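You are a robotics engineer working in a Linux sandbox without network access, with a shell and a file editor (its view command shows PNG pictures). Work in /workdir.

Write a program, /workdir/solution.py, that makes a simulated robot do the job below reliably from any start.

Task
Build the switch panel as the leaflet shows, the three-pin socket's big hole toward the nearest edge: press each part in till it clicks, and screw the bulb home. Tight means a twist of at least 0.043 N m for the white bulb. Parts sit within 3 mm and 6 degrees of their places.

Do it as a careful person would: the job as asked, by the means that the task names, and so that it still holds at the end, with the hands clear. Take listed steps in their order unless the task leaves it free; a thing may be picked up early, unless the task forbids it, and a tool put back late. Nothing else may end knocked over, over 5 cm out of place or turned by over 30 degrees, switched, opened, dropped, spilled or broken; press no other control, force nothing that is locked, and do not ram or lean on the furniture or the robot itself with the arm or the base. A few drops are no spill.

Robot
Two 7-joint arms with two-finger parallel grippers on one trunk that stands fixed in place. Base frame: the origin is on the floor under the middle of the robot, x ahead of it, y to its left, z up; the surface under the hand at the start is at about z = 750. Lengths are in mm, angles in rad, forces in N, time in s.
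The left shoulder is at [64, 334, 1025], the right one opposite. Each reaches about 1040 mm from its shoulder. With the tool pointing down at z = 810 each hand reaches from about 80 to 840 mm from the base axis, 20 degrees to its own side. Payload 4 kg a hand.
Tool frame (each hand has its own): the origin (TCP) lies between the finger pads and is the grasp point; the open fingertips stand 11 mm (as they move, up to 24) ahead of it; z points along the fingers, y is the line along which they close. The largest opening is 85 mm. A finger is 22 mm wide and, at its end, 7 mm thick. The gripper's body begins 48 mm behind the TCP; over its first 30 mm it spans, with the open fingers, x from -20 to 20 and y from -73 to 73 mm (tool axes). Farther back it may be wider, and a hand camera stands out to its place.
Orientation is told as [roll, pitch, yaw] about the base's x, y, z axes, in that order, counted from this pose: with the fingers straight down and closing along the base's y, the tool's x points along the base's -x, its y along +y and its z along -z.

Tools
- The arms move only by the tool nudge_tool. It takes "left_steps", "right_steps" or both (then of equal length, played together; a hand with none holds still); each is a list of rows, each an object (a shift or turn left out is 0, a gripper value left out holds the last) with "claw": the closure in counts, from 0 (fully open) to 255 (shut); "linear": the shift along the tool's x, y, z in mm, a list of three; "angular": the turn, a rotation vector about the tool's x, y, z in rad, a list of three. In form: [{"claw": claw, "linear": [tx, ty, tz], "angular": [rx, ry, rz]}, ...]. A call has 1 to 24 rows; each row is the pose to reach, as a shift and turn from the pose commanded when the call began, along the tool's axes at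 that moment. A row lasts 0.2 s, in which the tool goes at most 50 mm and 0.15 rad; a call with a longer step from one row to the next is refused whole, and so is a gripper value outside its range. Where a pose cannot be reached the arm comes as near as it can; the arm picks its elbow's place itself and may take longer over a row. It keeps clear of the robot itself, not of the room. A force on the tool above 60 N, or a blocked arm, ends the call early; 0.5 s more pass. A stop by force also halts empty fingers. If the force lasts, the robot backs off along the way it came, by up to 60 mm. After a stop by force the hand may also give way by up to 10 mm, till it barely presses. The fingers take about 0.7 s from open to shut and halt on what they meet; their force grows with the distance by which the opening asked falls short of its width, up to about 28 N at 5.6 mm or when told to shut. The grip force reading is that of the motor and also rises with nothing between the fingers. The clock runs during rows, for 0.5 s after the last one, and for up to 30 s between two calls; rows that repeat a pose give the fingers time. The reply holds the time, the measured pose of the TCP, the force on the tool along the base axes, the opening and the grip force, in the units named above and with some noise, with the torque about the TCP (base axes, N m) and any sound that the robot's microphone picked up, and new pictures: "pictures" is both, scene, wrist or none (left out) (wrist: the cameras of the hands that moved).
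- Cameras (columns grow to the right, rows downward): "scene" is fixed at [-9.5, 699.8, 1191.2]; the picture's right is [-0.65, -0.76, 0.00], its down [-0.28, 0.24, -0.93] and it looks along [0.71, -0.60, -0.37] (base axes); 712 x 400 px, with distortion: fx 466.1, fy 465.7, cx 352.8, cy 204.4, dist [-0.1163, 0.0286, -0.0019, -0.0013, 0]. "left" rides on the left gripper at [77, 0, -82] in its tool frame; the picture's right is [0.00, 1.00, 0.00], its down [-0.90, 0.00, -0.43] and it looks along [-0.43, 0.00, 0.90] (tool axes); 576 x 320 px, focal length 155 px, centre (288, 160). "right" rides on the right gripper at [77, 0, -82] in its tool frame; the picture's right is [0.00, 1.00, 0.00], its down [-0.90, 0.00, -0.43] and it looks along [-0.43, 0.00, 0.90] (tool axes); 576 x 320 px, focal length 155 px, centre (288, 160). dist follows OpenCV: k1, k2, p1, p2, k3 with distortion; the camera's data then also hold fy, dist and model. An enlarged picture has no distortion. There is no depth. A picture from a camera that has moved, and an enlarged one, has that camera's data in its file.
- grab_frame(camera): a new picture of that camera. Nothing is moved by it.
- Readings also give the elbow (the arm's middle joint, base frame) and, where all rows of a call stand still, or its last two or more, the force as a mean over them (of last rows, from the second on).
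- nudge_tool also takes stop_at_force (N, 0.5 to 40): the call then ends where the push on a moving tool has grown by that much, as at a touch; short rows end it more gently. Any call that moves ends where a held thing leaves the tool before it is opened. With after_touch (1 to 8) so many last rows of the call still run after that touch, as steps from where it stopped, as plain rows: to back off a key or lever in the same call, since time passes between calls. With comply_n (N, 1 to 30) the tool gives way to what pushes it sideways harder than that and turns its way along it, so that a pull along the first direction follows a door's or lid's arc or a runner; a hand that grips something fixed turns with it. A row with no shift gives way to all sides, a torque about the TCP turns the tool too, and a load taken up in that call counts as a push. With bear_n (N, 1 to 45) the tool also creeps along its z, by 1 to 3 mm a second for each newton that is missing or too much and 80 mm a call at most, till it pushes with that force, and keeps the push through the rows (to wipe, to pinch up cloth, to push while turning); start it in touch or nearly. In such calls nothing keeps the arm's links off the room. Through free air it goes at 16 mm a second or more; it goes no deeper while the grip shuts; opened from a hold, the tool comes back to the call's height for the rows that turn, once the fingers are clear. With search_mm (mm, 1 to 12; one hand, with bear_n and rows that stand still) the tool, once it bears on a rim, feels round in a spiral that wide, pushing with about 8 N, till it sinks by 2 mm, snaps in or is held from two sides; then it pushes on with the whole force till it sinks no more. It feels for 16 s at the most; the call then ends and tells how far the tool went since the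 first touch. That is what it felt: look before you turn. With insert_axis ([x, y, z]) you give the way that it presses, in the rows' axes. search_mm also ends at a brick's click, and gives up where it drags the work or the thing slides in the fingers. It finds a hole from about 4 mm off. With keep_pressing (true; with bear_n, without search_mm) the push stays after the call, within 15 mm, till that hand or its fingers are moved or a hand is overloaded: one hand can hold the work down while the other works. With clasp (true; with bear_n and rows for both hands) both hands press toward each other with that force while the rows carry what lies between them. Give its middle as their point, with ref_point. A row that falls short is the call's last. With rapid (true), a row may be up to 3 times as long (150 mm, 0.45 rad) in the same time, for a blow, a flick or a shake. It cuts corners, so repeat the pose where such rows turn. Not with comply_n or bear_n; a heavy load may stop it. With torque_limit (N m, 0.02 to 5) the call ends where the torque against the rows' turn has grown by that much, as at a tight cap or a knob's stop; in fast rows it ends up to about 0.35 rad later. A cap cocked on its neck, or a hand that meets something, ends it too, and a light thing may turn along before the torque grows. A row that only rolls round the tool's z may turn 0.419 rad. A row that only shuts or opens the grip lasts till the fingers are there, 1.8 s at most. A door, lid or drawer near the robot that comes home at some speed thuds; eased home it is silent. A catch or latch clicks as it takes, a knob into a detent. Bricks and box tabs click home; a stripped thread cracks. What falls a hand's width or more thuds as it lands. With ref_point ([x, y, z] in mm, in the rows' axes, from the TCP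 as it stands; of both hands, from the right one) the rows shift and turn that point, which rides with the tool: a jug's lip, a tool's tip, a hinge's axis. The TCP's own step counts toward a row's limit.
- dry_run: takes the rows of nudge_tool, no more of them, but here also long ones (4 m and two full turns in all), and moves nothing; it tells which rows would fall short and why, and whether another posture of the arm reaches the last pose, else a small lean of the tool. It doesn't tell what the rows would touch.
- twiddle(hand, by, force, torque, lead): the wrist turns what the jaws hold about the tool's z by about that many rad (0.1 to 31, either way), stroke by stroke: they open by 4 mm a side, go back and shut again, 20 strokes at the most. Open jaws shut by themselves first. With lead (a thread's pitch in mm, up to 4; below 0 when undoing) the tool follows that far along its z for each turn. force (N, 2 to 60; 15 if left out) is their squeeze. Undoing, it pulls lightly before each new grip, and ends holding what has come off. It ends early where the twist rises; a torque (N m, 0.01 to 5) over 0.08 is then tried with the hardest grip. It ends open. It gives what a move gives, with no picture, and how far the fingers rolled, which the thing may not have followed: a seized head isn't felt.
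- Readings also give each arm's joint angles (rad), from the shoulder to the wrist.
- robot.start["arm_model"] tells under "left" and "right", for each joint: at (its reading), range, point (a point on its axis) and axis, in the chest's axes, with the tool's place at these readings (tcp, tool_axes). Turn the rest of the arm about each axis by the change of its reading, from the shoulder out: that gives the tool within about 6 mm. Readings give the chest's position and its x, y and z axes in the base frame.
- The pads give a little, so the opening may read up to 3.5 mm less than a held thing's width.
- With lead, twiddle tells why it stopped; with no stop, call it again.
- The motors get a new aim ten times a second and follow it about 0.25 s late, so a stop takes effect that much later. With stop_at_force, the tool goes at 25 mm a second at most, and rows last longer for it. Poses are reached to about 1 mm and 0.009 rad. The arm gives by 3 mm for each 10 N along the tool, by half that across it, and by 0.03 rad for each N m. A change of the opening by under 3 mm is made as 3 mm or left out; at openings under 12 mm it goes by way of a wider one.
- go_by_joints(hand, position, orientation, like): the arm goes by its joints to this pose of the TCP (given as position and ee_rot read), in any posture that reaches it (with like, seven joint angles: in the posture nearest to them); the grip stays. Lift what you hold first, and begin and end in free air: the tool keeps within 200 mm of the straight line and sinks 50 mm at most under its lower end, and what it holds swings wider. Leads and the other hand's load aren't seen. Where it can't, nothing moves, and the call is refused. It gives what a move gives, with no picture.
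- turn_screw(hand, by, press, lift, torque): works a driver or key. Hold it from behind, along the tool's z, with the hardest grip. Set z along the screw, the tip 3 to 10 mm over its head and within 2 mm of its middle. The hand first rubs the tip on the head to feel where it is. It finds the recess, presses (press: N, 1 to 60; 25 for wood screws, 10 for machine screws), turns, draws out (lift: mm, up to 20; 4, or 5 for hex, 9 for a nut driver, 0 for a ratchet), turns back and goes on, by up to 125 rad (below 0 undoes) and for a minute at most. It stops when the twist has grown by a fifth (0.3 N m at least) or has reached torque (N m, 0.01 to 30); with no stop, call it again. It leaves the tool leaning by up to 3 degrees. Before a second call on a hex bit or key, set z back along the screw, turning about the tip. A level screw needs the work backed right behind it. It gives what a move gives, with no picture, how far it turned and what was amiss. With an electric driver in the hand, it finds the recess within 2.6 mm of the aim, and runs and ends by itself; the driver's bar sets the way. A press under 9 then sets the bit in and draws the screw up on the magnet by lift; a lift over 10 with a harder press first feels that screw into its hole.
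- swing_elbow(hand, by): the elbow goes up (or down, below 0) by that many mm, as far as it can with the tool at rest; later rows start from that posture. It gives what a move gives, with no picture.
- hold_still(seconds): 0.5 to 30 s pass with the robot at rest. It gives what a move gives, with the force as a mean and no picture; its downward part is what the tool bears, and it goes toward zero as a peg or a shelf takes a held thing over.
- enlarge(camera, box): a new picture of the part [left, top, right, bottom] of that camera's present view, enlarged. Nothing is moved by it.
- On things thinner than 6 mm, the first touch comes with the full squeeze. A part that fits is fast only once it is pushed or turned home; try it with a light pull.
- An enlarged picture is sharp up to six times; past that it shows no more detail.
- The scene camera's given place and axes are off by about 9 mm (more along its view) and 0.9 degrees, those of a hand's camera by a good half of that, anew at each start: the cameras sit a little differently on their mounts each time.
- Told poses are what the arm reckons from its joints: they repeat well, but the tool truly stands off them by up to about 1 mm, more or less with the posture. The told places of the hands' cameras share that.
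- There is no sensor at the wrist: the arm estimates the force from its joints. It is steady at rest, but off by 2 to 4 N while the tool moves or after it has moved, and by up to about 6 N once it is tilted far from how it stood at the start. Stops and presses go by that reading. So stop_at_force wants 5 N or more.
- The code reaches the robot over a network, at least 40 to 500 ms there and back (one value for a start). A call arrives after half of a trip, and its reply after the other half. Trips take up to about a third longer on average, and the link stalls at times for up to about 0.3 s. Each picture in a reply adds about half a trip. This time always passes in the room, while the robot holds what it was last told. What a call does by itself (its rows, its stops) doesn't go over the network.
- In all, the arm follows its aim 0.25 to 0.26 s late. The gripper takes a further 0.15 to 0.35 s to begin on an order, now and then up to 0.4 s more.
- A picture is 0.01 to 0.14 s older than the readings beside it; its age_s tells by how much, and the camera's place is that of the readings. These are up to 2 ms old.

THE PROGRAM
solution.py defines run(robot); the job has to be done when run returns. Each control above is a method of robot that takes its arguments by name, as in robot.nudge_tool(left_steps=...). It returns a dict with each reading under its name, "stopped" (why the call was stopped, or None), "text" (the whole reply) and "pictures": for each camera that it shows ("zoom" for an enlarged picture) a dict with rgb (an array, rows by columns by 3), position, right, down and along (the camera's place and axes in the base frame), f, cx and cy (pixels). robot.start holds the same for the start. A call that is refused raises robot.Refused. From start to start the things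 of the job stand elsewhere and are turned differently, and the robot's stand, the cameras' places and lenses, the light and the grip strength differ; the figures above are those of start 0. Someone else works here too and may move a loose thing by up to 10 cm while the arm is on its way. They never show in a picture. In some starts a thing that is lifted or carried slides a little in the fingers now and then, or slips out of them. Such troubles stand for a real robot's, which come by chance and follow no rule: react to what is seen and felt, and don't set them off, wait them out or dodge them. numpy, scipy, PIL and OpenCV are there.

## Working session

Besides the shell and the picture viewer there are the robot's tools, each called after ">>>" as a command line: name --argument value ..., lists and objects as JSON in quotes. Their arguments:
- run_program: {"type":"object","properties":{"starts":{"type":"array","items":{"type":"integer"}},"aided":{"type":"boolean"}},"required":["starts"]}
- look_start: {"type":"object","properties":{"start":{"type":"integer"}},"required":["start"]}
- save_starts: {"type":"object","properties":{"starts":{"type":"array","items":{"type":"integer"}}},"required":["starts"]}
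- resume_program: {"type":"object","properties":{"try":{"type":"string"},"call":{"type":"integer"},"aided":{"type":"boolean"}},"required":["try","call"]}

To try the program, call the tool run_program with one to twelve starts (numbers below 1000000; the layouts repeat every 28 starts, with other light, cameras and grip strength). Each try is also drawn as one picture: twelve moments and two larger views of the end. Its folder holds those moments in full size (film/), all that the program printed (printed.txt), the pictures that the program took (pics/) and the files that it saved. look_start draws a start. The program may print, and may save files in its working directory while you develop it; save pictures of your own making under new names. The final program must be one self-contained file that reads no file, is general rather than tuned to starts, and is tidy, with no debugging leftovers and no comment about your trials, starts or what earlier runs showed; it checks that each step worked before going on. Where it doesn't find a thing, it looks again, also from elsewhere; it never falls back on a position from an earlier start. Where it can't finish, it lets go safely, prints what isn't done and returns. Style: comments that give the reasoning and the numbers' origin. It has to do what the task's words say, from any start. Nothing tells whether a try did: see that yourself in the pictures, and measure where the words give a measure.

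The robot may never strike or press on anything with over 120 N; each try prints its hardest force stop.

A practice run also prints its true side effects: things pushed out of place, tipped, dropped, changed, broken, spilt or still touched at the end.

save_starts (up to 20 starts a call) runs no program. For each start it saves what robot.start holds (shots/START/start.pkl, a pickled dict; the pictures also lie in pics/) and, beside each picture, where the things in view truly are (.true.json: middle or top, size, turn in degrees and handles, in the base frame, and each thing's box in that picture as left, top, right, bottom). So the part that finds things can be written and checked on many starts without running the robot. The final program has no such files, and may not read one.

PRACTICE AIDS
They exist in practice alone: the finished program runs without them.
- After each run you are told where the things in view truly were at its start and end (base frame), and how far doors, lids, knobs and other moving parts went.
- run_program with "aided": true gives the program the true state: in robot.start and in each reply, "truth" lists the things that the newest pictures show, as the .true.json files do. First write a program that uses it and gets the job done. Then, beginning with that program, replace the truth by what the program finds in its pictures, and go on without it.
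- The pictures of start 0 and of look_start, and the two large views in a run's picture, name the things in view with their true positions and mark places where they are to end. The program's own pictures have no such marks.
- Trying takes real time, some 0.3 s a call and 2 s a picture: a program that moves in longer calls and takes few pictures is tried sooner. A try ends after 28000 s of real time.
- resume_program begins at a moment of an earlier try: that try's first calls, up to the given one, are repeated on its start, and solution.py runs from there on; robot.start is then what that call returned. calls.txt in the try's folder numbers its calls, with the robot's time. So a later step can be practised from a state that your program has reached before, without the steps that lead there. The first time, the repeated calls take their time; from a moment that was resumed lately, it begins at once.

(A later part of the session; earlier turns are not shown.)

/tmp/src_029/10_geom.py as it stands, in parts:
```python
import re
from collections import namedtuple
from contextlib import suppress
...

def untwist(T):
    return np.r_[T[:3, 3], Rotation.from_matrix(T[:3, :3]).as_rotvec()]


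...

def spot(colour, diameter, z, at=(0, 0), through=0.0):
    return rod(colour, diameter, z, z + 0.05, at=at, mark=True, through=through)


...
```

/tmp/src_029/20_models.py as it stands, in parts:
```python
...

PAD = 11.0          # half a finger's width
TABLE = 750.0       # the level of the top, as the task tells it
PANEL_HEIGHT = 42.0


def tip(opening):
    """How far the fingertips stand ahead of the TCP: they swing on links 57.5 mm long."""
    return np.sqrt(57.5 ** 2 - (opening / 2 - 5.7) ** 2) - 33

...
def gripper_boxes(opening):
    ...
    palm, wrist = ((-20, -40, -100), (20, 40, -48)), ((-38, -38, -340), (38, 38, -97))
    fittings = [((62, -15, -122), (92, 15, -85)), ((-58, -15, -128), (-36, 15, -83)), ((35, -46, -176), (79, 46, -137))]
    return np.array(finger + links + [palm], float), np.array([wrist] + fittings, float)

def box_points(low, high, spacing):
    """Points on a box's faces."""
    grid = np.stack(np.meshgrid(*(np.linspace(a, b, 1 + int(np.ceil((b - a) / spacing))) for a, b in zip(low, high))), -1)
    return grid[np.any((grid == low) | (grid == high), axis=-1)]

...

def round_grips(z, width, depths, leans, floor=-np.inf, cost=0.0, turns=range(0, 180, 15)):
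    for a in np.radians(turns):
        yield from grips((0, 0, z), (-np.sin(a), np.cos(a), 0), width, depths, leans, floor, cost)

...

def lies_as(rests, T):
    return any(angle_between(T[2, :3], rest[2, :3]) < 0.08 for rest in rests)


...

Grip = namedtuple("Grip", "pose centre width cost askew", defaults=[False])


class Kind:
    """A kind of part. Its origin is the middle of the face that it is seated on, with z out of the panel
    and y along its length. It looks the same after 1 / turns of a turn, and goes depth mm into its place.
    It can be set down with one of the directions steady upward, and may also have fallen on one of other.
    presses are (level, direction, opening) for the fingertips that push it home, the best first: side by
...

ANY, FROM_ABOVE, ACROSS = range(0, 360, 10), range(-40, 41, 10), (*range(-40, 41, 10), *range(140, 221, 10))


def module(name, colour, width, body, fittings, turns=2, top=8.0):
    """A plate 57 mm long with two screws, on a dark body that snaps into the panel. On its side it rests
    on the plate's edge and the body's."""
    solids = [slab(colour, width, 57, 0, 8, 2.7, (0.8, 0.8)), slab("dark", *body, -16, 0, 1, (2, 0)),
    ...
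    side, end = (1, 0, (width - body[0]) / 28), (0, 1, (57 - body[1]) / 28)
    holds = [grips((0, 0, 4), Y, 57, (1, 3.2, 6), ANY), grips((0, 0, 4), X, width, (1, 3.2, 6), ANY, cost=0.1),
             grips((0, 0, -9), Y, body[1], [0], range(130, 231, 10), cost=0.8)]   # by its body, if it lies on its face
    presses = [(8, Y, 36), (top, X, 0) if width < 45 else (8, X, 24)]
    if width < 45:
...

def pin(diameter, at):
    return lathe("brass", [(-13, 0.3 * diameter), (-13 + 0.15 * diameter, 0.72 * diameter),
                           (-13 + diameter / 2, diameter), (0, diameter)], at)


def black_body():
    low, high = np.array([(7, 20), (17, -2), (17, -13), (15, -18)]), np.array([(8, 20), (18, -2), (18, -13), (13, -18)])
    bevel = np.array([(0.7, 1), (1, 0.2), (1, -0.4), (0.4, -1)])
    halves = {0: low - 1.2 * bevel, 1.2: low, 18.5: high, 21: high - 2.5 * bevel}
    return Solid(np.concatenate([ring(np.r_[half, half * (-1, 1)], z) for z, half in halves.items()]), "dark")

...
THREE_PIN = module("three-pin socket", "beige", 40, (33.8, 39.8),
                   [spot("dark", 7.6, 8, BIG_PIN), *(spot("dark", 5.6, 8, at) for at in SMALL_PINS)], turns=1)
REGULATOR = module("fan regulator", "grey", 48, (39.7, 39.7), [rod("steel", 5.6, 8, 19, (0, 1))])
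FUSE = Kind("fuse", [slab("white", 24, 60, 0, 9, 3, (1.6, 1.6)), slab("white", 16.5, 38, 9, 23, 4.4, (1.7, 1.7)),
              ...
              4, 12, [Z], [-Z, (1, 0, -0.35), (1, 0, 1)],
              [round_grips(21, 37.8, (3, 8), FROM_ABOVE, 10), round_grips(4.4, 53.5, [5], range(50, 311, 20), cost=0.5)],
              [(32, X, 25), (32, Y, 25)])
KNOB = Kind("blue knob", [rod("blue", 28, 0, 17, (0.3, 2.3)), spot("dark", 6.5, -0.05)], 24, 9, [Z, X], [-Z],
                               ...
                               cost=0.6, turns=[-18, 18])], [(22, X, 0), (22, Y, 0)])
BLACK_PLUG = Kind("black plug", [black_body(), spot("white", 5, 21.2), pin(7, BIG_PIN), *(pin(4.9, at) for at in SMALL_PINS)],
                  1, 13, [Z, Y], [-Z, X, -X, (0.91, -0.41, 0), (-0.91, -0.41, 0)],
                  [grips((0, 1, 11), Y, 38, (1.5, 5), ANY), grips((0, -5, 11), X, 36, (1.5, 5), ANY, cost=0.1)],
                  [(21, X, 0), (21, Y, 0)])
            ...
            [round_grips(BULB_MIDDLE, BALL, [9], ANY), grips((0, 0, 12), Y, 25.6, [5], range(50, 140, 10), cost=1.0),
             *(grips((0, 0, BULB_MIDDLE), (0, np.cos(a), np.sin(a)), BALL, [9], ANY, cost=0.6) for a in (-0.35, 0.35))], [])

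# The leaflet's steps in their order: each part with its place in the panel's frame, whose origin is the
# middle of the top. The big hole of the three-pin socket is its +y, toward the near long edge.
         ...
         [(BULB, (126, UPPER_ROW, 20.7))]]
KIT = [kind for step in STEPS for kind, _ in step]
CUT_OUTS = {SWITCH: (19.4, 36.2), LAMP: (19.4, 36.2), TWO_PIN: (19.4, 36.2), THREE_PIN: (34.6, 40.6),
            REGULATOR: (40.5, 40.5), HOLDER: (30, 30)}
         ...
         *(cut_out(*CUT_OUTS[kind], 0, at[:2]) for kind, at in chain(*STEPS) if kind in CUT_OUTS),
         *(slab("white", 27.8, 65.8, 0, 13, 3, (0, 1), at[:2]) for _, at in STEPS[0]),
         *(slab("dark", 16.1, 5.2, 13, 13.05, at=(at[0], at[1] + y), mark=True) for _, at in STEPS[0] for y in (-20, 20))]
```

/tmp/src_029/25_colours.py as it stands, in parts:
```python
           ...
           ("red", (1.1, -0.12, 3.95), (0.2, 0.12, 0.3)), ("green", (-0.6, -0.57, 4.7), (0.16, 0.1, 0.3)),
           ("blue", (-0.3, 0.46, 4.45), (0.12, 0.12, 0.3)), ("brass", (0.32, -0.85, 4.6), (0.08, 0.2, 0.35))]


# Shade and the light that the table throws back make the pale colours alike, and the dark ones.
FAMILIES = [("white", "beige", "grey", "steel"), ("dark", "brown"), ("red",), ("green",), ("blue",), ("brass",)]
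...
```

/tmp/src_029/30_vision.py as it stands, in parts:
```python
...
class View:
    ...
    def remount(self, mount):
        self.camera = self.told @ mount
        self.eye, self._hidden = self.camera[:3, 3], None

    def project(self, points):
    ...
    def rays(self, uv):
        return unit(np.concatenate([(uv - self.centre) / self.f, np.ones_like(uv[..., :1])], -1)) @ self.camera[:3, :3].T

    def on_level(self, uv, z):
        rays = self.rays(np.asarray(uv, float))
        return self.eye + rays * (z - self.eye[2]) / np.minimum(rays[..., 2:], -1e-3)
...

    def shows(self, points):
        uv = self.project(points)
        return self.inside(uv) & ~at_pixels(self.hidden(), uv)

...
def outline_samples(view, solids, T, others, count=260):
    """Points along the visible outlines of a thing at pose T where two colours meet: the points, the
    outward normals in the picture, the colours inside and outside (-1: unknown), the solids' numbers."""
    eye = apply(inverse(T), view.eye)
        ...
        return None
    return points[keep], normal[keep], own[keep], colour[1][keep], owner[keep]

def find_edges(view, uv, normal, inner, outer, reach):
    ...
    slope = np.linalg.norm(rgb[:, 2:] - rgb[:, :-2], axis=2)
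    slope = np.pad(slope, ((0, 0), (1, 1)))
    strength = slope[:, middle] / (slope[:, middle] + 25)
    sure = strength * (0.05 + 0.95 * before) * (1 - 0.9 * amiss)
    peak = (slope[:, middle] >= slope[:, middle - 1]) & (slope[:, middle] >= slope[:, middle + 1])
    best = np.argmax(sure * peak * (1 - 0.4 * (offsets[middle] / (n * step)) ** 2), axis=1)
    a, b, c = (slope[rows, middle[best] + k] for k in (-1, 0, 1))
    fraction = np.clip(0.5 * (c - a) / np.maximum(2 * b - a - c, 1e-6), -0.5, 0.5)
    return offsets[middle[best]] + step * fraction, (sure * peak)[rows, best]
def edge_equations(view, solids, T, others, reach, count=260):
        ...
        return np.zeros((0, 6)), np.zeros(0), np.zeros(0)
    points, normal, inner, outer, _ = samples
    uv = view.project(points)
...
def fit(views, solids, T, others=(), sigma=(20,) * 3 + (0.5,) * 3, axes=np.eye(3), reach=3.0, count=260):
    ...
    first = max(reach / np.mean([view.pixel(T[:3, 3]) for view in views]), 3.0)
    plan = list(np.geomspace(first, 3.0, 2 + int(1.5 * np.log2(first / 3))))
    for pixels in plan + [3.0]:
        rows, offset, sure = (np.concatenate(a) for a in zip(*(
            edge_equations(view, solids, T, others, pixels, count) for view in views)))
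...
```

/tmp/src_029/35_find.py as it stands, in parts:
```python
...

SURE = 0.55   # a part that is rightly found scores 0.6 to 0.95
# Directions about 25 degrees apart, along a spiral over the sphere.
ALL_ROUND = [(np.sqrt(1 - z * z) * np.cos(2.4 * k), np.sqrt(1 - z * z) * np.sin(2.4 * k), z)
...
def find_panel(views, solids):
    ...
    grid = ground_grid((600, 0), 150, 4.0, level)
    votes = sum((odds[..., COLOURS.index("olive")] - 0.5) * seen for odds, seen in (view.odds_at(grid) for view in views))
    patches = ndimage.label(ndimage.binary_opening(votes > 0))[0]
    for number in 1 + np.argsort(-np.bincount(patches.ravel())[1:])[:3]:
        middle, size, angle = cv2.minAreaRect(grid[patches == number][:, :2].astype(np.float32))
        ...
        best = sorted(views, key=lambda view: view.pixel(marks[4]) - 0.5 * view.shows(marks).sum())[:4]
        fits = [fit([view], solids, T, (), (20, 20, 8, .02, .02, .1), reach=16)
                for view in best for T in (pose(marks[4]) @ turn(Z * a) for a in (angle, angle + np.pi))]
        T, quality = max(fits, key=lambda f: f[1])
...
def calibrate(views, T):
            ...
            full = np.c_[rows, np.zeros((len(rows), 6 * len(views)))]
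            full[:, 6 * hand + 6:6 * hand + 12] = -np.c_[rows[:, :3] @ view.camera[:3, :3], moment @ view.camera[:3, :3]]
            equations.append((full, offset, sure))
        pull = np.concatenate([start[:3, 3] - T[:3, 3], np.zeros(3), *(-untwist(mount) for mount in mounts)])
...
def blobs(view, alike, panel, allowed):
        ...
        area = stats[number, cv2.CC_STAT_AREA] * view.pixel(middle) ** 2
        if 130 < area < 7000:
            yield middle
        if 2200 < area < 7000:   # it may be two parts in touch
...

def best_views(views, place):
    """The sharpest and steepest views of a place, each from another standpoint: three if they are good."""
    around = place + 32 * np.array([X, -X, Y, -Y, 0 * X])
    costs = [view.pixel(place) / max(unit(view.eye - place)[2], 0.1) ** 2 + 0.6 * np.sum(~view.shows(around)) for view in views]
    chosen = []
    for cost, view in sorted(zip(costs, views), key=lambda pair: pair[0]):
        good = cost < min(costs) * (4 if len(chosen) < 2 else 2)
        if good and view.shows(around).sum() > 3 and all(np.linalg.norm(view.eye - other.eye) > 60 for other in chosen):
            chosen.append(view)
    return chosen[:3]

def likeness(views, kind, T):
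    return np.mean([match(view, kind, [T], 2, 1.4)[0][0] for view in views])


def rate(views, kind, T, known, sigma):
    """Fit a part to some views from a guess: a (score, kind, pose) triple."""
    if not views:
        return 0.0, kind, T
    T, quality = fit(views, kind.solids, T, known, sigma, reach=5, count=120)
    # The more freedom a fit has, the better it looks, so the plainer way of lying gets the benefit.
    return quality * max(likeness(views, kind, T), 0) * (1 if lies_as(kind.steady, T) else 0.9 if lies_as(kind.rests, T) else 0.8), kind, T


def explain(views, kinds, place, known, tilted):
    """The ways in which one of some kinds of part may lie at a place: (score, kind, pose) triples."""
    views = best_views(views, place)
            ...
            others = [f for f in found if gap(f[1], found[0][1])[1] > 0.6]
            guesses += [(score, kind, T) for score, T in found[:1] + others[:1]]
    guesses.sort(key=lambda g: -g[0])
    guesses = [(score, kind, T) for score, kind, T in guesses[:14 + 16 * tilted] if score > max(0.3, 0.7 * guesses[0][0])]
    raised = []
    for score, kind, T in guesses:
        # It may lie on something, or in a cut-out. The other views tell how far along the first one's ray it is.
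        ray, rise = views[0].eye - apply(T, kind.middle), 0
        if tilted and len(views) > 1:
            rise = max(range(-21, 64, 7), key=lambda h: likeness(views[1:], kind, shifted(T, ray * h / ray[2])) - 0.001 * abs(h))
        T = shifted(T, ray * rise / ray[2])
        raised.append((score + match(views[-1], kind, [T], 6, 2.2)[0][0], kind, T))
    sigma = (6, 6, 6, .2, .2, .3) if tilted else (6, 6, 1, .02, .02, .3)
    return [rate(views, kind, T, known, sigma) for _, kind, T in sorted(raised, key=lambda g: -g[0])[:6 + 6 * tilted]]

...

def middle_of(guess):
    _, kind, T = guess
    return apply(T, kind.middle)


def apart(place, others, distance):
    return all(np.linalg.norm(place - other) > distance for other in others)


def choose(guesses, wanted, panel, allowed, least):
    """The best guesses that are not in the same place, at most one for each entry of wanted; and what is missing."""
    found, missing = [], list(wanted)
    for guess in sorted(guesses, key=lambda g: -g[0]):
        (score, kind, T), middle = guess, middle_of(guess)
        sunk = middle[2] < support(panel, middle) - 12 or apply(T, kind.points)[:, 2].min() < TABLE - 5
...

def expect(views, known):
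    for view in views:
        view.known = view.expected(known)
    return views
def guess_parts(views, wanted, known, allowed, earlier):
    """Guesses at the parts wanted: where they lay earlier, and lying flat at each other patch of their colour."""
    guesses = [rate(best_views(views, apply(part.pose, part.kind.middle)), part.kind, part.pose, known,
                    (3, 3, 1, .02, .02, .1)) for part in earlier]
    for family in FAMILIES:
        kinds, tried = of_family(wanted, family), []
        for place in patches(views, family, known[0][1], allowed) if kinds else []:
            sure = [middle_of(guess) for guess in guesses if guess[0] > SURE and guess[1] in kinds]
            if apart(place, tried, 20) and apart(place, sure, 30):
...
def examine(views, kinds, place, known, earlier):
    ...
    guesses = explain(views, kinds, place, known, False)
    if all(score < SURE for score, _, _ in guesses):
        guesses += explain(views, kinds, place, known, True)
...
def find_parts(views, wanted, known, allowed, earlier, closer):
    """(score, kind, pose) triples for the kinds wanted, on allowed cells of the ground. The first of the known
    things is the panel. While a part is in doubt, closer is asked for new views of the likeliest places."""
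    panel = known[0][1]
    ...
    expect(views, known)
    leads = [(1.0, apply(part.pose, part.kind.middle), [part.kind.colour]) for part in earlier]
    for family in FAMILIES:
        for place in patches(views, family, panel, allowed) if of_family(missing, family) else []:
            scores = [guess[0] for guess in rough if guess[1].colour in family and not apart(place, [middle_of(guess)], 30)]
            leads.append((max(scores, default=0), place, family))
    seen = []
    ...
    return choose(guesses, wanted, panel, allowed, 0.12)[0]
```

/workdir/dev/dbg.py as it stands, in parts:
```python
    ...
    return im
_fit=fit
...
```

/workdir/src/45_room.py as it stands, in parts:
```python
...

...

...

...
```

```bash
cd /workdir && rm -rf /tmp/src_031 && cp -r src /tmp/src_031 && python3 - <<'E'
exec(open('dev/ed.py').read())
f='10_geom.py'
sub(f,'''import re
''','''"""Build the switch panel as its leaflet shows.

The hand cameras look the table over, and models of the panel and of the parts are fitted to the pictures.
Then, in the leaflet's order, each part is looked at closely, taken, looked at again in the fingers and
against its seat, lowered in by touch and pushed till it clicks. A part that lies the wrong way for its seat
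is set down and taken anew. The bulb is turned in till it is tight and is seen to be down its thread.

Each step checks its outcome and raises Trouble if that is amiss. The hands then put back what they hold and
the table is looked over again, so that a part that was moved, or that slipped or fell, is found anew.

Lengths are in mm, angles in rad and forces in N, in the base frame unless said otherwise.
"""

import re
''')
sub(f,'''def untwist(T):
''','''def untwist(T):
    """The six numbers that twist makes this pose of."""
''')
sub(f,'''def spot(colour, diameter, z, at=(0, 0), through=0.0):
''','''def spot(colour, diameter, z, at=(0, 0), through=0.0):
    """A round mark on a level face."""
''')

f='20_models.py'
sub(f,'''PAD = 11.0          # half a finger's width
TABLE = 750.0       # the level of the top, as the task tells it
PANEL_HEIGHT = 42.0


def tip(opening):
    """How far the fingertips stand ahead of the TCP: they swing on links 57.5 mm long."""
''','''PAD = 11.0            # half a finger's width, as the task tells it
TABLE = 750.0         # the level of the table's top, as the task tells it
PANEL_HEIGHT = 42.0   # from the table to the panel's top

# The tool's pose in the part's frame, the point between the pads, the opening there, and the planner's cost.
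Grip = namedtuple("Grip", "pose centre width cost askew", defaults=[False])


def tip(opening):
    """How far the fingertips stand ahead of the TCP: on links 57.5 mm long they swing from 11 to 24 mm."""
''')
sub(f,'''Grip = namedtuple("Grip", "pose centre width cost askew", defaults=[False])


class Kind:''','''class Kind:''')
sub(f,'''    fittings = [((62, -15, -122), (92, 15, -85)), ((-58, -15, -128), (-36, 15, -83)), ((35, -46, -176), (79, 46, -137))]
''','''    camera = ((62, -15, -122), (92, 15, -85))
    fittings = [camera, ((-58, -15, -128), (-36, 15, -83)), ((35, -46, -176), (79, 46, -137))]
''')
sub(f,'''    grid = np.stack(np.meshgrid(*(np.linspace(a, b, 1 + int(np.ceil((b - a) / spacing))) for a, b in zip(low, high))), -1)
''','''    ticks = [np.linspace(a, b, 1 + int(np.ceil((b - a) / spacing))) for a, b in zip(low, high)]
    grid = np.stack(np.meshgrid(*ticks), -1)
''')
sub(f,'''def round_grips(z, width, depths, leans, floor=-np.inf, cost=0.0, turns=range(0, 180, 15)):
''','''def round_grips(z, width, depths, leans, floor=-np.inf, cost=0.0, turns=range(0, 180, 15)):
    """The grips across a round part at its level z, closing at some turns (degrees) from its y."""
''')
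sub(f,'''def lies_as(rests, T):
''','''def lies_as(rests, T):
    """Whether a part at this pose has the same side up as in one of some rests, to within 5 degrees."""
''')
sub(f,'''and y along its length. It looks the same after 1 / turns of a turn, and goes depth mm into its place.
    It can be set down''','''and y along its length. It looks the same after 1 / turns of a turn (24 stands for round), and goes depth
    mm into its place. holds are its grips.
    It can be set down''')
sub(f,'''ANY, FROM_ABOVE, ACROSS = range(0, 360, 10), range(-40, 41, 10), (*range(-40, 41, 10), *range(140, 221, 10))
''','''# Leans of a grip, in degrees: all round, from the part's front, and from either of two opposite sides.
ANY, FROM_ABOVE = range(0, 360, 10), range(-40, 41, 10)
ACROSS = (*FROM_ABOVE, *range(140, 221, 10))
''')
sub(f,'''    on the plate's edge and the body's."""''','''    on the plate's edge and the body's, which are 14 mm apart."""''')
sub(f,'''    holds = [grips((0, 0, 4), Y, 57, (1, 3.2, 6), ANY), grips((0, 0, 4), X, width, (1, 3.2, 6), ANY, cost=0.1),
             grips((0, 0, -9), Y, body[1], [0], range(130, 231, 10), cost=0.8)]   # by its body, if it lies on its face
''','''    # It is held by its plate or, if it lies on its face, by its body.
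    holds = [grips((0, 0, 4), Y, 57, (1, 3.2, 6), ANY), grips((0, 0, 4), X, width, (1, 3.2, 6), ANY, cost=0.1),
             grips((0, 0, -9), Y, body[1], [0], range(130, 231, 10), cost=0.8)]
''')
sub(f,'''def pin(diameter, at):
''','''def pin(diameter, at):
    """A plug's pin: 13 mm long, with a round end."""
''')
sub(f,'''def black_body():
    low, high = np.array([(7, 20), (17, -2), (17, -13), (15, -18)]), np.array([(8, 20), (18, -2), (18, -13), (13, -18)])
''','''def black_body():
    """The black plug's rounded triangle, from half of its outline low down and high up."""
    low = np.array([(7, 20), (17, -2), (17, -13), (15, -18)])
    high = np.array([(8, 20), (18, -2), (18, -13), (13, -18)])
''')
sub(f,'''                   [spot("dark", 7.6, 8, BIG_PIN), *(spot("dark", 5.6, 8, at) for at in SMALL_PINS)], turns=1)
''','''                   [spot("dark", 7.6, 8, BIG_PIN), *(spot("dark", 5.6, 8, at) for at in SMALL_PINS)], turns=1)
''')
sub(f,'''              [round_grips(21, 37.8, (3, 8), FROM_ABOVE, 10), round_grips(4.4, 53.5, [5], range(50, 311, 20), cost=0.5)],
              [(32, X, 25), (32, Y, 25)])''','''              [round_grips(21, 37.8, (3, 8), FROM_ABOVE, 10),
               round_grips(4.4, 53.5, [5], range(50, 311, 20), cost=0.5)], [(32, X, 25), (32, Y, 25)])''')
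sub(f,'''BLACK_PLUG = Kind("black plug", [black_body(), spot("white", 5, 21.2), pin(7, BIG_PIN), *(pin(4.9, at) for at in SMALL_PINS)],
''','''BLACK_PLUG = Kind("black plug",
                  [black_body(), spot("white", 5, 21.2), pin(7, BIG_PIN), *(pin(4.9, at) for at in SMALL_PINS)],
''')
sub(f,'''             *(grips((0, 0, BULB_MIDDLE), (0, np.cos(a), np.sin(a)), BALL, [9], ANY, cost=0.6) for a in (-0.35, 0.35))], [])
''','''             *(grips((0, 0, BULB_MIDDLE), (0, np.cos(a), np.sin(a)), BALL, [9], ANY, cost=0.6)
               for a in (-0.35, 0.35))], [])
''')
sub(f,'''KIT = [kind for step in STEPS for kind, _ in step]
''','')
sub(f,'''         *(slab("white", 27.8, 65.8, 0, 13, 3, (0, 1), at[:2]) for _, at in STEPS[0]),
         *(slab("dark", 16.1, 5.2, 13, 13.05, at=(at[0], at[1] + y), mark=True) for _, at in STEPS[0] for y in (-20, 20))]
''','''         # The fuses' bases, each with two slots.
         *(slab("white", 27.8, 65.8, 0, 13, 3, (0, 1), at[:2]) for _, at in STEPS[0]),
         *(slab("dark", 16.1, 5.2, 13, 13.05, at=(at[0], at[1] + y), mark=True)
           for _, at in STEPS[0] for y in (-20, 20))]

''')
sub('25_colours.py','''(0.08, 0.2, 0.35))]


# Shade''','''(0.08, 0.2, 0.35))]
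# Shade''')

f='30_vision.py'
sub(f,'''        self.eye, self._hidden = self.camera[:3, 3], None
''','''        self.eye, self._hidden = self.camera[:3, 3], None
''')
sub(f,'''        return unit(np.concatenate([(uv - self.centre) / self.f, np.ones_like(uv[..., :1])], -1)) @ self.camera[:3, :3].T

    def on_level(self, uv, z):
''','''        local = np.concatenate([(uv - self.centre) / self.f, np.ones_like(uv[..., :1])], -1)
        return unit(local) @ self.camera[:3, :3].T

    def on_level(self, uv, z):
        """Where the rays through some pixels meet a level."""
''')
sub(f,'''    def shows(self, points):
''','''    def shows(self, points):
        """Whether some points are in the picture, and not behind the hand."""
''')
sub(f,'''    outward normals in the picture, the colours inside and outside (-1: unknown), the solids' numbers."""''',
'''    outward normals in the picture, and the colours inside and outside (-1: unknown)."""''')
sub(f,'''    return points[keep], normal[keep], own[keep], colour[1][keep], owner[keep]''','''    return points[keep], normal[keep], own[keep], colour[1][keep]''')
sub(f,'''    points, normal, inner, outer, _ = samples''','''    points, normal, inner, outer = samples''')
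sub(f,'''    slope = np.pad(slope, ((0, 0), (1, 1)))
''','''    slope = np.pad(slope, ((0, 0), (1, 1)))
    # A step of 25 grey levels, well over the grain, counts half.
''')
sub(f,'''    a, b, c = (slope[rows, middle[best] + k] for k in (-1, 0, 1))
''','''    a, b, c = (slope[rows, middle[best] + k] for k in (-1, 0, 1))   # a parabola through these has its top between them
''')
sub(f,'''    plan = list(np.geomspace(first, 3.0, 2 + int(1.5 * np.log2(first / 3))))
    for pixels in plan + [3.0]:
''','''    # The search narrows down to 3 pixels, about the width of a blurred edge.
    for pixels in [*np.geomspace(first, 3.0, 2 + int(1.5 * np.log2(first / 3))), 3.0]:
''')
s=open('src/30_vision.py').read().rstrip('\n')+'\n';open('src/30_vision.py','w').write(s)

f='35_find.py'
sub(f,'''SURE = 0.55   # a part that is rightly found scores 0.6 to 0.95
''','''# A guess at a part: its score is the share of its outline that is found times the share of its colours that match.
Guess = namedtuple("Guess", "score kind pose")
SURE = 0.55   # three quarters of each
''')
sub(f,'''    votes = sum((odds[..., COLOURS.index("olive")] - 0.5) * seen for odds, seen in (view.odds_at(grid) for view in views))
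''','''    votes = sum((odds[..., COLOURS.index("olive")] - 0.5) * seen
                for odds, seen in (view.odds_at(grid) for view in views))
''')
sub(f,'''        fits = [fit([view], solids, T, (), (20, 20, 8, .02, .02, .1), reach=16)
''','''        # The cut-outs and the fuses' bases tell which way round it lies.
        fits = [fit([view], solids, T, (), (20, 20, 8, .02, .02, .1), reach=16)
''')
sub(f,'''            full[:, 6 * hand + 6:6 * hand + 12] = -np.c_[rows[:, :3] @ view.camera[:3, :3], moment @ view.camera[:3, :3]]
''','''            axes = view.camera[:3, :3]
            full[:, 6 * hand + 6:6 * hand + 12] = -np.c_[rows[:, :3] @ axes, moment @ axes]
''')
sub(f,'''        if 130 < area < 7000:
''','''        if 130 < area < 7000:   # in square mm: from a third of the green plug's end to two bulbs
''')
sub(f,'''    costs = [view.pixel(place) / max(unit(view.eye - place)[2], 0.1) ** 2 + 0.6 * np.sum(~view.shows(around)) for view in views]
''','''    costs = [view.pixel(place) / max(unit(view.eye - place)[2], 0.1) ** 2 + 0.6 * np.sum(~view.shows(around))
             for view in views]
''')
sub(f,'''        if good and view.shows(around).sum() > 3 and all(np.linalg.norm(view.eye - other.eye) > 60 for other in chosen):
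''','''        if good and view.shows(around).sum() > 3 and apart(view.eye, [other.eye for other in chosen], 60):
''')
sub(f,'''def best_views(views, place):''','''def middle_of(thing):
    """The middle of a Guess or a Part."""
    return apply(thing.pose, thing.kind.middle)


def apart(place, others, distance):
    return all(np.linalg.norm(place - other) > distance for other in others)


def best_first(guesses):
    return sorted(guesses, key=lambda guess: -guess.score)


def best_views(views, place):''')
sub(f,'''def likeness(views, kind, T):
''','''def likeness(views, kind, T):
    """How well a part at this pose matches the colours of some views."""
''')
sub(f,'''    """Fit a part to some views from a guess: a (score, kind, pose) triple."""
    if not views:
        return 0.0, kind, T
''','''    """The Guess that comes of fitting a part to some views from a pose."""
    if not views:
        return Guess(0.0, kind, T)
''')
sub(f,'''    return quality * max(likeness(views, kind, T), 0) * (1 if lies_as(kind.steady, T) else 0.9 if lies_as(kind.rests, T) else 0.8), kind, T
''','''    plainness = 1 if lies_as(kind.steady, T) else 0.9 if lies_as(kind.rests, T) else 0.8
    return Guess(quality * max(likeness(views, kind, T), 0) * plainness, kind, T)
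''')
sub(f,'''    """The ways in which one of some kinds of part may lie at a place: (score, kind, pose) triples."""''',
'''    """Guesses at how one of some kinds of part lies at a place: flat on the table, or else tilted anyhow.
    Each way of lying is matched by colour in steps of 15 degrees, and only the best are fitted."""''')
sub(f,'''            guesses += [(score, kind, T) for score, T in found[:1] + others[:1]]
    guesses.sort(key=lambda g: -g[0])
    guesses = [(score, kind, T) for score, kind, T in guesses[:14 + 16 * tilted] if score > max(0.3, 0.7 * guesses[0][0])]
    raised = []
    for score, kind, T in guesses:
''','''            guesses += [Guess(score, kind, T) for score, T in found[:1] + others[:1]]
    guesses, raised = best_first(guesses)[:30 if tilted else 14], []
    for score, kind, T in (guess for guess in guesses if guess.score > max(0.3, 0.7 * guesses[0].score)):
''')
sub(f,'''            rise = max(range(-21, 64, 7), key=lambda h: likeness(views[1:], kind, shifted(T, ray * h / ray[2])) - 0.001 * abs(h))
''','''            rise = max(range(-21, 64, 7),
                       key=lambda h: likeness(views[1:], kind, shifted(T, ray * h / ray[2])) - 0.001 * abs(h))
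''')
sub(f,'''        raised.append((score + match(''','''        raised.append(Guess(score + match(''')
sub(f,'''for _, kind, T in sorted(raised, key=lambda g: -g[0])[:6 + 6 * tilted]]''','''for _, kind, T in best_first(raised)[:12 if tilted else 6]]''')
sub(f,'''def middle_of(guess):
    _, kind, T = guess
    return apply(T, kind.middle)


def apart(place, others, distance):
    return all(np.linalg.norm(place - other) > distance for other in others)


def choose(''','''def choose(''')
sub(f,'''    """The best guesses that are not in the same place, at most one for each entry of wanted; and what is missing."""
    found, missing = [], list(wanted)
    for guess in sorted(guesses, key=lambda g: -g[0]):
''','''    """The best guesses with over the least score, at most one for each entry of wanted; and what is missing.
    No two may be in the same place, which is nearer than the 22 mm of a switch's thickness."""
    found, missing = [], list(wanted)
    for guess in best_first(guesses):
''')
sub(f,'''def expect(views, known):
''','''def expect(views, known):
    """Tell some views what is known, so that it isn't taken for a part."""
''')
sub(f,'''    """Guesses at the parts wanted: where they lay earlier, and lying flat at each other patch of their colour."""
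    guesses = [rate(best_views(views, apply(part.pose, part.kind.middle)), part.kind, part.pose, known,
                    (3, 3, 1, .02, .02, .1)) for part in earlier]
''','''    """Guesses at the parts wanted: where they were last seen, and lying flat at each other patch of their colour."""
    guesses = [rate(best_views(views, middle_of(part)), part.kind, part.pose, known, (3, 3, 1, .02, .02, .1))
               for part in earlier]
''')
sub(f,'''if guess[0] > SURE and guess[1] in kinds]''','''if guess.score > SURE and guess.kind in kinds]''')
sub(f,'''    if all(score < SURE for score, _, _ in guesses):''','''    if all(guess.score < SURE for guess in guesses):''')
sub(f,'''    """(score, kind, pose) triples for the kinds wanted, on allowed cells of the ground. The first of the known
    things is the panel. While a part is in doubt, closer is asked for new views of the likeliest places."""''',
'''    """The best guesses for the kinds wanted, on allowed cells of the ground. The first of the known things is
    the panel. While a part is in doubt, closer is asked for new views of the likeliest places."""''')
sub(f,'''    leads = [(1.0, apply(part.pose, part.kind.middle), [part.kind.colour]) for part in earlier]''','''    leads = [(1.0, middle_of(part), [part.kind.colour]) for part in earlier]''')
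sub(f,'''            scores = [guess[0] for guess in rough if guess[1].colour in family and not apart(place, [middle_of(guess)], 30)]
''','''            scores = [guess.score for guess in rough
                      if guess.kind.colour in family and not apart(place, [middle_of(guess)], 30)]
''')
sub(f,'''    return choose(guesses, wanted, panel, allowed, 0.12)[0]''','''    # A poor guess is better than none: no part is touched before a close look has borne it out.
    return choose(guesses, wanted, panel, allowed, 0.12)[0]''')

f='45_room.py'
sub(f,'''CELL = 2.0
''','''CELL = 2.0   # the maps of the table are as fine as a survey picture's pixels
''')
sub(f,'''def closed(mask, mm):
''','''def closed(mask, mm):
    """A mask with its gaps filled where they are under so wide."""
''')
sub(f,'''    return np.any([view.shows(points) & (at_pixels(view.odds()[..., 0], view.project(points)) > 60) for view in views], axis=0)
''','''    return np.any([view.shows(points) & (at_pixels(view.odds()[..., 0], view.project(points)) > 60)
                   for view in views], axis=0)
''')
sub(f,'''                    sheet = cv2.fillConvexPoly(np.zeros_like(part), outline - np.int32((x, y)), float(points[:, 2].max()))
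                    np.maximum(part, sheet, out=part)
''','''                    level = float(points[:, 2].max())
                    sheet = cv2.fillConvexPoly(np.zeros_like(part), outline - np.int32((x, y)), level)
                    np.maximum(part, sheet, out=part)
''')

f='50_arm.py'
sub(f,'''STATION_LEVEL = TABLE + 320
''','''STATION_LEVEL = TABLE + 320   # about where the hands start, over everything on the table
''')
sub(f,'''class Arm:
    def __init__''','''class Arm:
    """One arm with its gripper and its camera, and its latest readings."""

    def __init__''')
sub(f,'''    def read(self, reply):
''','''    def read(self, reply):
        """Take in a reply. Gives why the call was stopped, if it was."""
''')
sub(f,'''        self.load = None
        self.grip(claw(self.opening + slack))''','''        """Open by slack mm and rise."""
        self.load = None
        self.grip(claw(self.opening + slack))''')
sub(f,'''        """Go to a pose over all that is in the way. The way is no higher than need be, so that a part that
        slips out doesn't fall far."""''','''        """Go to a pose, keeping 25 mm over all that is in the way, and no higher than need be."""''')
sub(f,'''        # The rows share the way evenly, each under the 50 mm and 0.15 rad that a row may have.
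''','''        """Go along a path in rows that share it evenly, each well under the 50 mm and 0.15 rad that a row may have."""
''')
sub(f,'''        done = np.r_[0, np.cumsum(np.maximum(np.linalg.norm(np.diff(path[:, :3, 3], axis=0), axis=1) / 40, turns / 0.115))]
''','''        shifts = np.linalg.norm(np.diff(path[:, :3, 3], axis=0), axis=1)
        done = np.r_[0, np.cumsum(np.maximum(shifts / 40, turns / 0.115))]
''')
sub(f,'''        half = self.size / 2 * np.clip(span * self.f / depth / self.size[1], 1 / 6, 1)
''','''        half = self.size / 2 * np.clip(span * self.f / depth / self.size[1], 1 / 6, 1)   # it is sharp up to six times
''')
sub(f,'''SHUT = 255
''','''SHUT = 255
HOVER = 60.0   # how far over a pose the hand stops to look: the tallest part is 44 mm
''')

f='60_plan.py'
sub(f,'''HOVER = 60.0   # how far over a pose the hand stops to look
''','''# Choices go by a cost. It is 0 for a plain grip from above within easy reach; a joint at its limit adds 2,
# and so much is also about the cost of setting a part down and taking it anew.
STOP_OVER = 1.8
''')
sub(f,'''    stop_over = 1.8   # the cost of setting a part down and taking it anew
''','')
sub(f,'''> stop_over + 0.3:''','''> STOP_OVER + 0.3:''')
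sub(f,'''between + stop_over + onward''','''between + STOP_OVER + onward''')
sub(f,'''        for _ in range(3):
            onward''','''        for _ in range(3):   # each round allows one more stop on the way
            onward''')
sub(f,'''            cost += (on_table(arms, kind.grips, poses[-2:], heights, 16) + [g.cost for g in kind.grips]).min((0, 2)).max()
''','''            taking = on_table(arms, kind.grips, poses[-2:], heights, 16) + [grip.cost for grip in kind.grips]
            cost += taking.min((0, 2)).max()
''')
sub(f,'''    tools = [shifted(tool, -apply(tool @ lens, 215 * Z)) for tool in (leaning((0, 0, 0), (lean, 0), 0) for lean in leans)]
    hidden = [heights.over(heights.wide, poses, np.linspace(0.15, 1, 40)[:, None] * (tool @ lens)[:3, 3]) < 0 for tool in tools]
    return best_hold(arms, [Grip(tool, None, 85, rank) for rank, tool in enumerate(tools)], poses, heights, 0, 5 * np.transpose(hidden))
''','''    tools = [leaning((0, 0, 0), (lean, 0), 0) for lean in leans]
    tools = [shifted(tool, -apply(tool @ lens, 215 * Z)) for tool in tools]
    sights = [np.linspace(0.15, 1, 40)[:, None] * (tool @ lens)[:3, 3] for tool in tools]
    hidden = np.transpose([heights.over(heights.wide, poses, sight) < 0 for sight in sights])
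    grips = [Grip(tool, None, 85, rank) for rank, tool in enumerate(tools)]
    return best_hold(arms, grips, poses, heights, 0, 5 * hidden)
''')
sub(f,'''    """The arm and the tool's pose for the easiest of some grips on a thing at any of some poses."""''',
'''    """The easiest of some grips on a thing at any of some poses: the arm, the tool's pose and the grip."""''')

f='70_job.py'
sub(f,'''class Job:
    def __init__''','''class Job:
    """What is known of the table, and the work on it."""

    def __init__''')
sub(f,'''        self.panel, self.top, self.clutter = None, None, TABLE + 60
        self.built, self.loose = PANEL, []   # the solids of the panel with all that is fast in it, and the other Parts
''','''        self.panel, self.top = None, None    # the panel's pose, and the cells of the table's top
        self.clutter = TABLE + 60            # before the survey, a part or the panel may stand anywhere
        self.built, self.loose = PANEL, []   # the solids of the panel with all that is fast in it, and the other Parts
''')
sub(f,'''            panel, mounts = calibrate([[view for owner, view in wide + close if owner is arm] for arm in self.arms], panel)
''','''            own = [[view for owner, view in wide + close if owner is arm] for arm in self.arms]
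            panel, mounts = calibrate(own, panel)
''')
sub(f,'''        found = find_parts(views[len(wide):], [kind for kind, _ in self.todo], self.fixed(), allowed, self.loose, self.closer)
''','''        wanted = [kind for kind, _ in self.todo]
        found = find_parts(views[len(wide):], wanted, self.fixed(), allowed, self.loose, self.closer)
''')
sub(f,'''        view = arm.look(apply(part.pose, part.kind.middle), 110)''','''        view = arm.look(middle_of(part), 110)''')
sub(f,'''            fits = [fit([view], HOLDER.solids[1:2], part.pose @ turn(Z * k * np.pi / 12), [(HOLDER.solids[:1], part.pose)],
                        (0.4, 0.4, 0.4, 0.005, 0.005, 0.2), reach=2) for k in range(6)]
''','''            flange, body = HOLDER.solids[:2]
            fits = [fit([view], [body], part.pose @ turn(Z * k * np.pi / 12), [([flange], part.pose)],
                        (0.4, 0.4, 0.4, 0.005, 0.005, 0.2), reach=2) for k in range(6)]
''')
sub(f,'''        if arm.line(tool, 5, stop_at_force=9) and''','''        # The force reading is off by up to 4 N in motion, so about twice that is the least that tells of a touch.
        if arm.line(tool, 5, stop_at_force=9) and''')
sub(f,'''    def set_down(self, move, held, slack):
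''','''    def set_down(self, move, held, slack):
        """Lay a held part on the table, down to a touch, and let go."""
''')
sub(f,'''        # With over 20 N the part slides in the fingers. Pins have play for 2 degrees, so one that sticks is wiggled.
''','''        # Two pads that squeeze with 28 N carry about 20 N. Pins have play for 2 degrees, so what sticks is wiggled.
''')
sub(f,'''        for force in (20, 30, 40):
''','''        for force in (20, 30, 40):   # push fits take up to 30 N, and the reading may be 6 N off
''')
sub(f,'''def run(robot):
    job, setbacks, surveyed = Job(robot), 0, False
    while job.todo and setbacks < 8:
''','''def run(robot):
    """Work through the leaflet. After eight setbacks in a row with one part, the job is given up."""
    job, setbacks, surveyed = Job(robot), 0, False
    while job.todo and setbacks < 8:
''')
E
sed -i 's/^_fit=fit$/KIT=[k for st in STEPS for k,_ in st]\n_fit=fit/' dev/dbg.py; grep -n "KIT" src/*.py dev/*.py | cut -c1-110 | head; sh dev/mk.sh; awk 'length>120{print FILENAME":"FNR": "length}' solution.py; python3 -c "
import solution as s; print('ok',len(s.SWITCH.grips))"; grep -n -B3 -A1 "^# -----" solution.py | awk 'NR<400' | grep -nE "^[0-9]+-$" | wc -l; python3 - <<'E'
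import re
s=open('/workdir/solution.py').read()
print([len(m[1]) for m in re.finditer(r'[^\n](\n+)# -{20,}\n# \w',s)], len(re.findall(r'\n{4,}',s)))
E
```

```text
dev/d1.py:12:    F=find_parts([v for v in views if v.name!='wide'],KIT,[(PANEL,P)],allowed);t3=time.time()
dev/d1.py:19:    miss=list(KIT);[miss.remove(k) for k,T,s in F]
dev/d2.py:16:find_parts(views,KIT,[(PANEL,P)]);mont(ims,9,'view/b.png',1,lab)
dev/d3.py:2:K={k.name:k for k in KIT};ims=[];lab=[]
dev/dbg.py:28:KIT=[k for st in STEPS for k,_ in st]
dev/dbg.py:43:    return next((k.name for k in KIT if k.solids is s),None)
dev/dbg.py:111:KINDS={k.name:k for k in KIT}
dev/fh.py:4:KINDS={k.name:k for k in KIT}
dev/mem.py:15:for k in dict.fromkeys(KIT):
dev/p1.py:2:K={k.name:k for k in KIT}
ok 490
32
[2, 3, 3, 3, 3, 3, 3, 3, 3, 3, 3] 0
```

```bash
cd /workdir && python3 - <<'E'
exec(open('dev/ed.py').read())
sub('50_arm.py','the tallest part is 44 mm','no part lies over 45 mm high')
sub('35_find.py','''# in square mm: from a third of the green plug's end to two bulbs''','''# square mm: from a third of the green plug's end to two large parts''')
sub('35_find.py','''    No two may be in the same place, which is nearer than the 22 mm of a switch's thickness."""''','''    Their middles must be 22 mm apart, a little under a switch's width."""''')
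sub('35_find.py','''none: no part is touched before a close look has borne it out.''','''none, as each part is looked at closely before it is taken.''')
sub('45_room.py','''# the maps of the table are as fine as a survey picture's pixels''','''# the side of a cell in the maps of the table''')
E
sed -i 's/^KINDS={k.name:k for k in KIT}/KIT=[k for st in STEPS for k,_ in st]\nKINDS={k.name:k for k in KIT}/' dev/fh.py; sh dev/mk.sh; cp solution.py /tmp/sol_032.py; python3 - <<'E'
# crude check for undefined / unused names
import ast,builtins,re
src=open('/workdir/solution.py').read();t=ast.parse(src)
stored={n.id for n in ast.walk(t) if isinstance(n,ast.Name) and isinstance(n.ctx,ast.Store)}|{n.name for n in ast.walk(t) if isinstance(n,(ast.FunctionDef,ast.ClassDef))}|{a.arg for a in ast.walk(t) if isinstance(a,ast.arg)}|{(a.asname or a.name) for n in ast.walk(t) if isinstance(n,(ast.Import,ast.ImportFrom)) for a in n.names}|{h.name for h in ast.walk(t) if isinstance(h,ast.ExceptHandler)}
loaded={n.id for n in ast.walk(t) if isinstance(n,ast.Name) and isinstance(n.ctx,ast.Load)}|{n.attr for n in ast.walk(t) if isinstance(n,ast.Attribute)}
print('undef',{n.id for n in ast.walk(t) if isinstance(n,ast.Name) and isinstance(n.ctx,ast.Load)}-stored-set(dir(builtins)))
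print('unused',stored-loaded)
sa={n.attr for n in ast.walk(t) if isinstance(n,ast.Attribute) and isinstance(n.ctx,ast.Store)};la={n.attr for n in ast.walk(t) if isinstance(n,ast.Attribute) and isinstance(n.ctx,ast.Load)}
print('attrs',sa-la)
E
```

```text
undef set()
unused {'run', '_', '__init__'}
attrs set()
```

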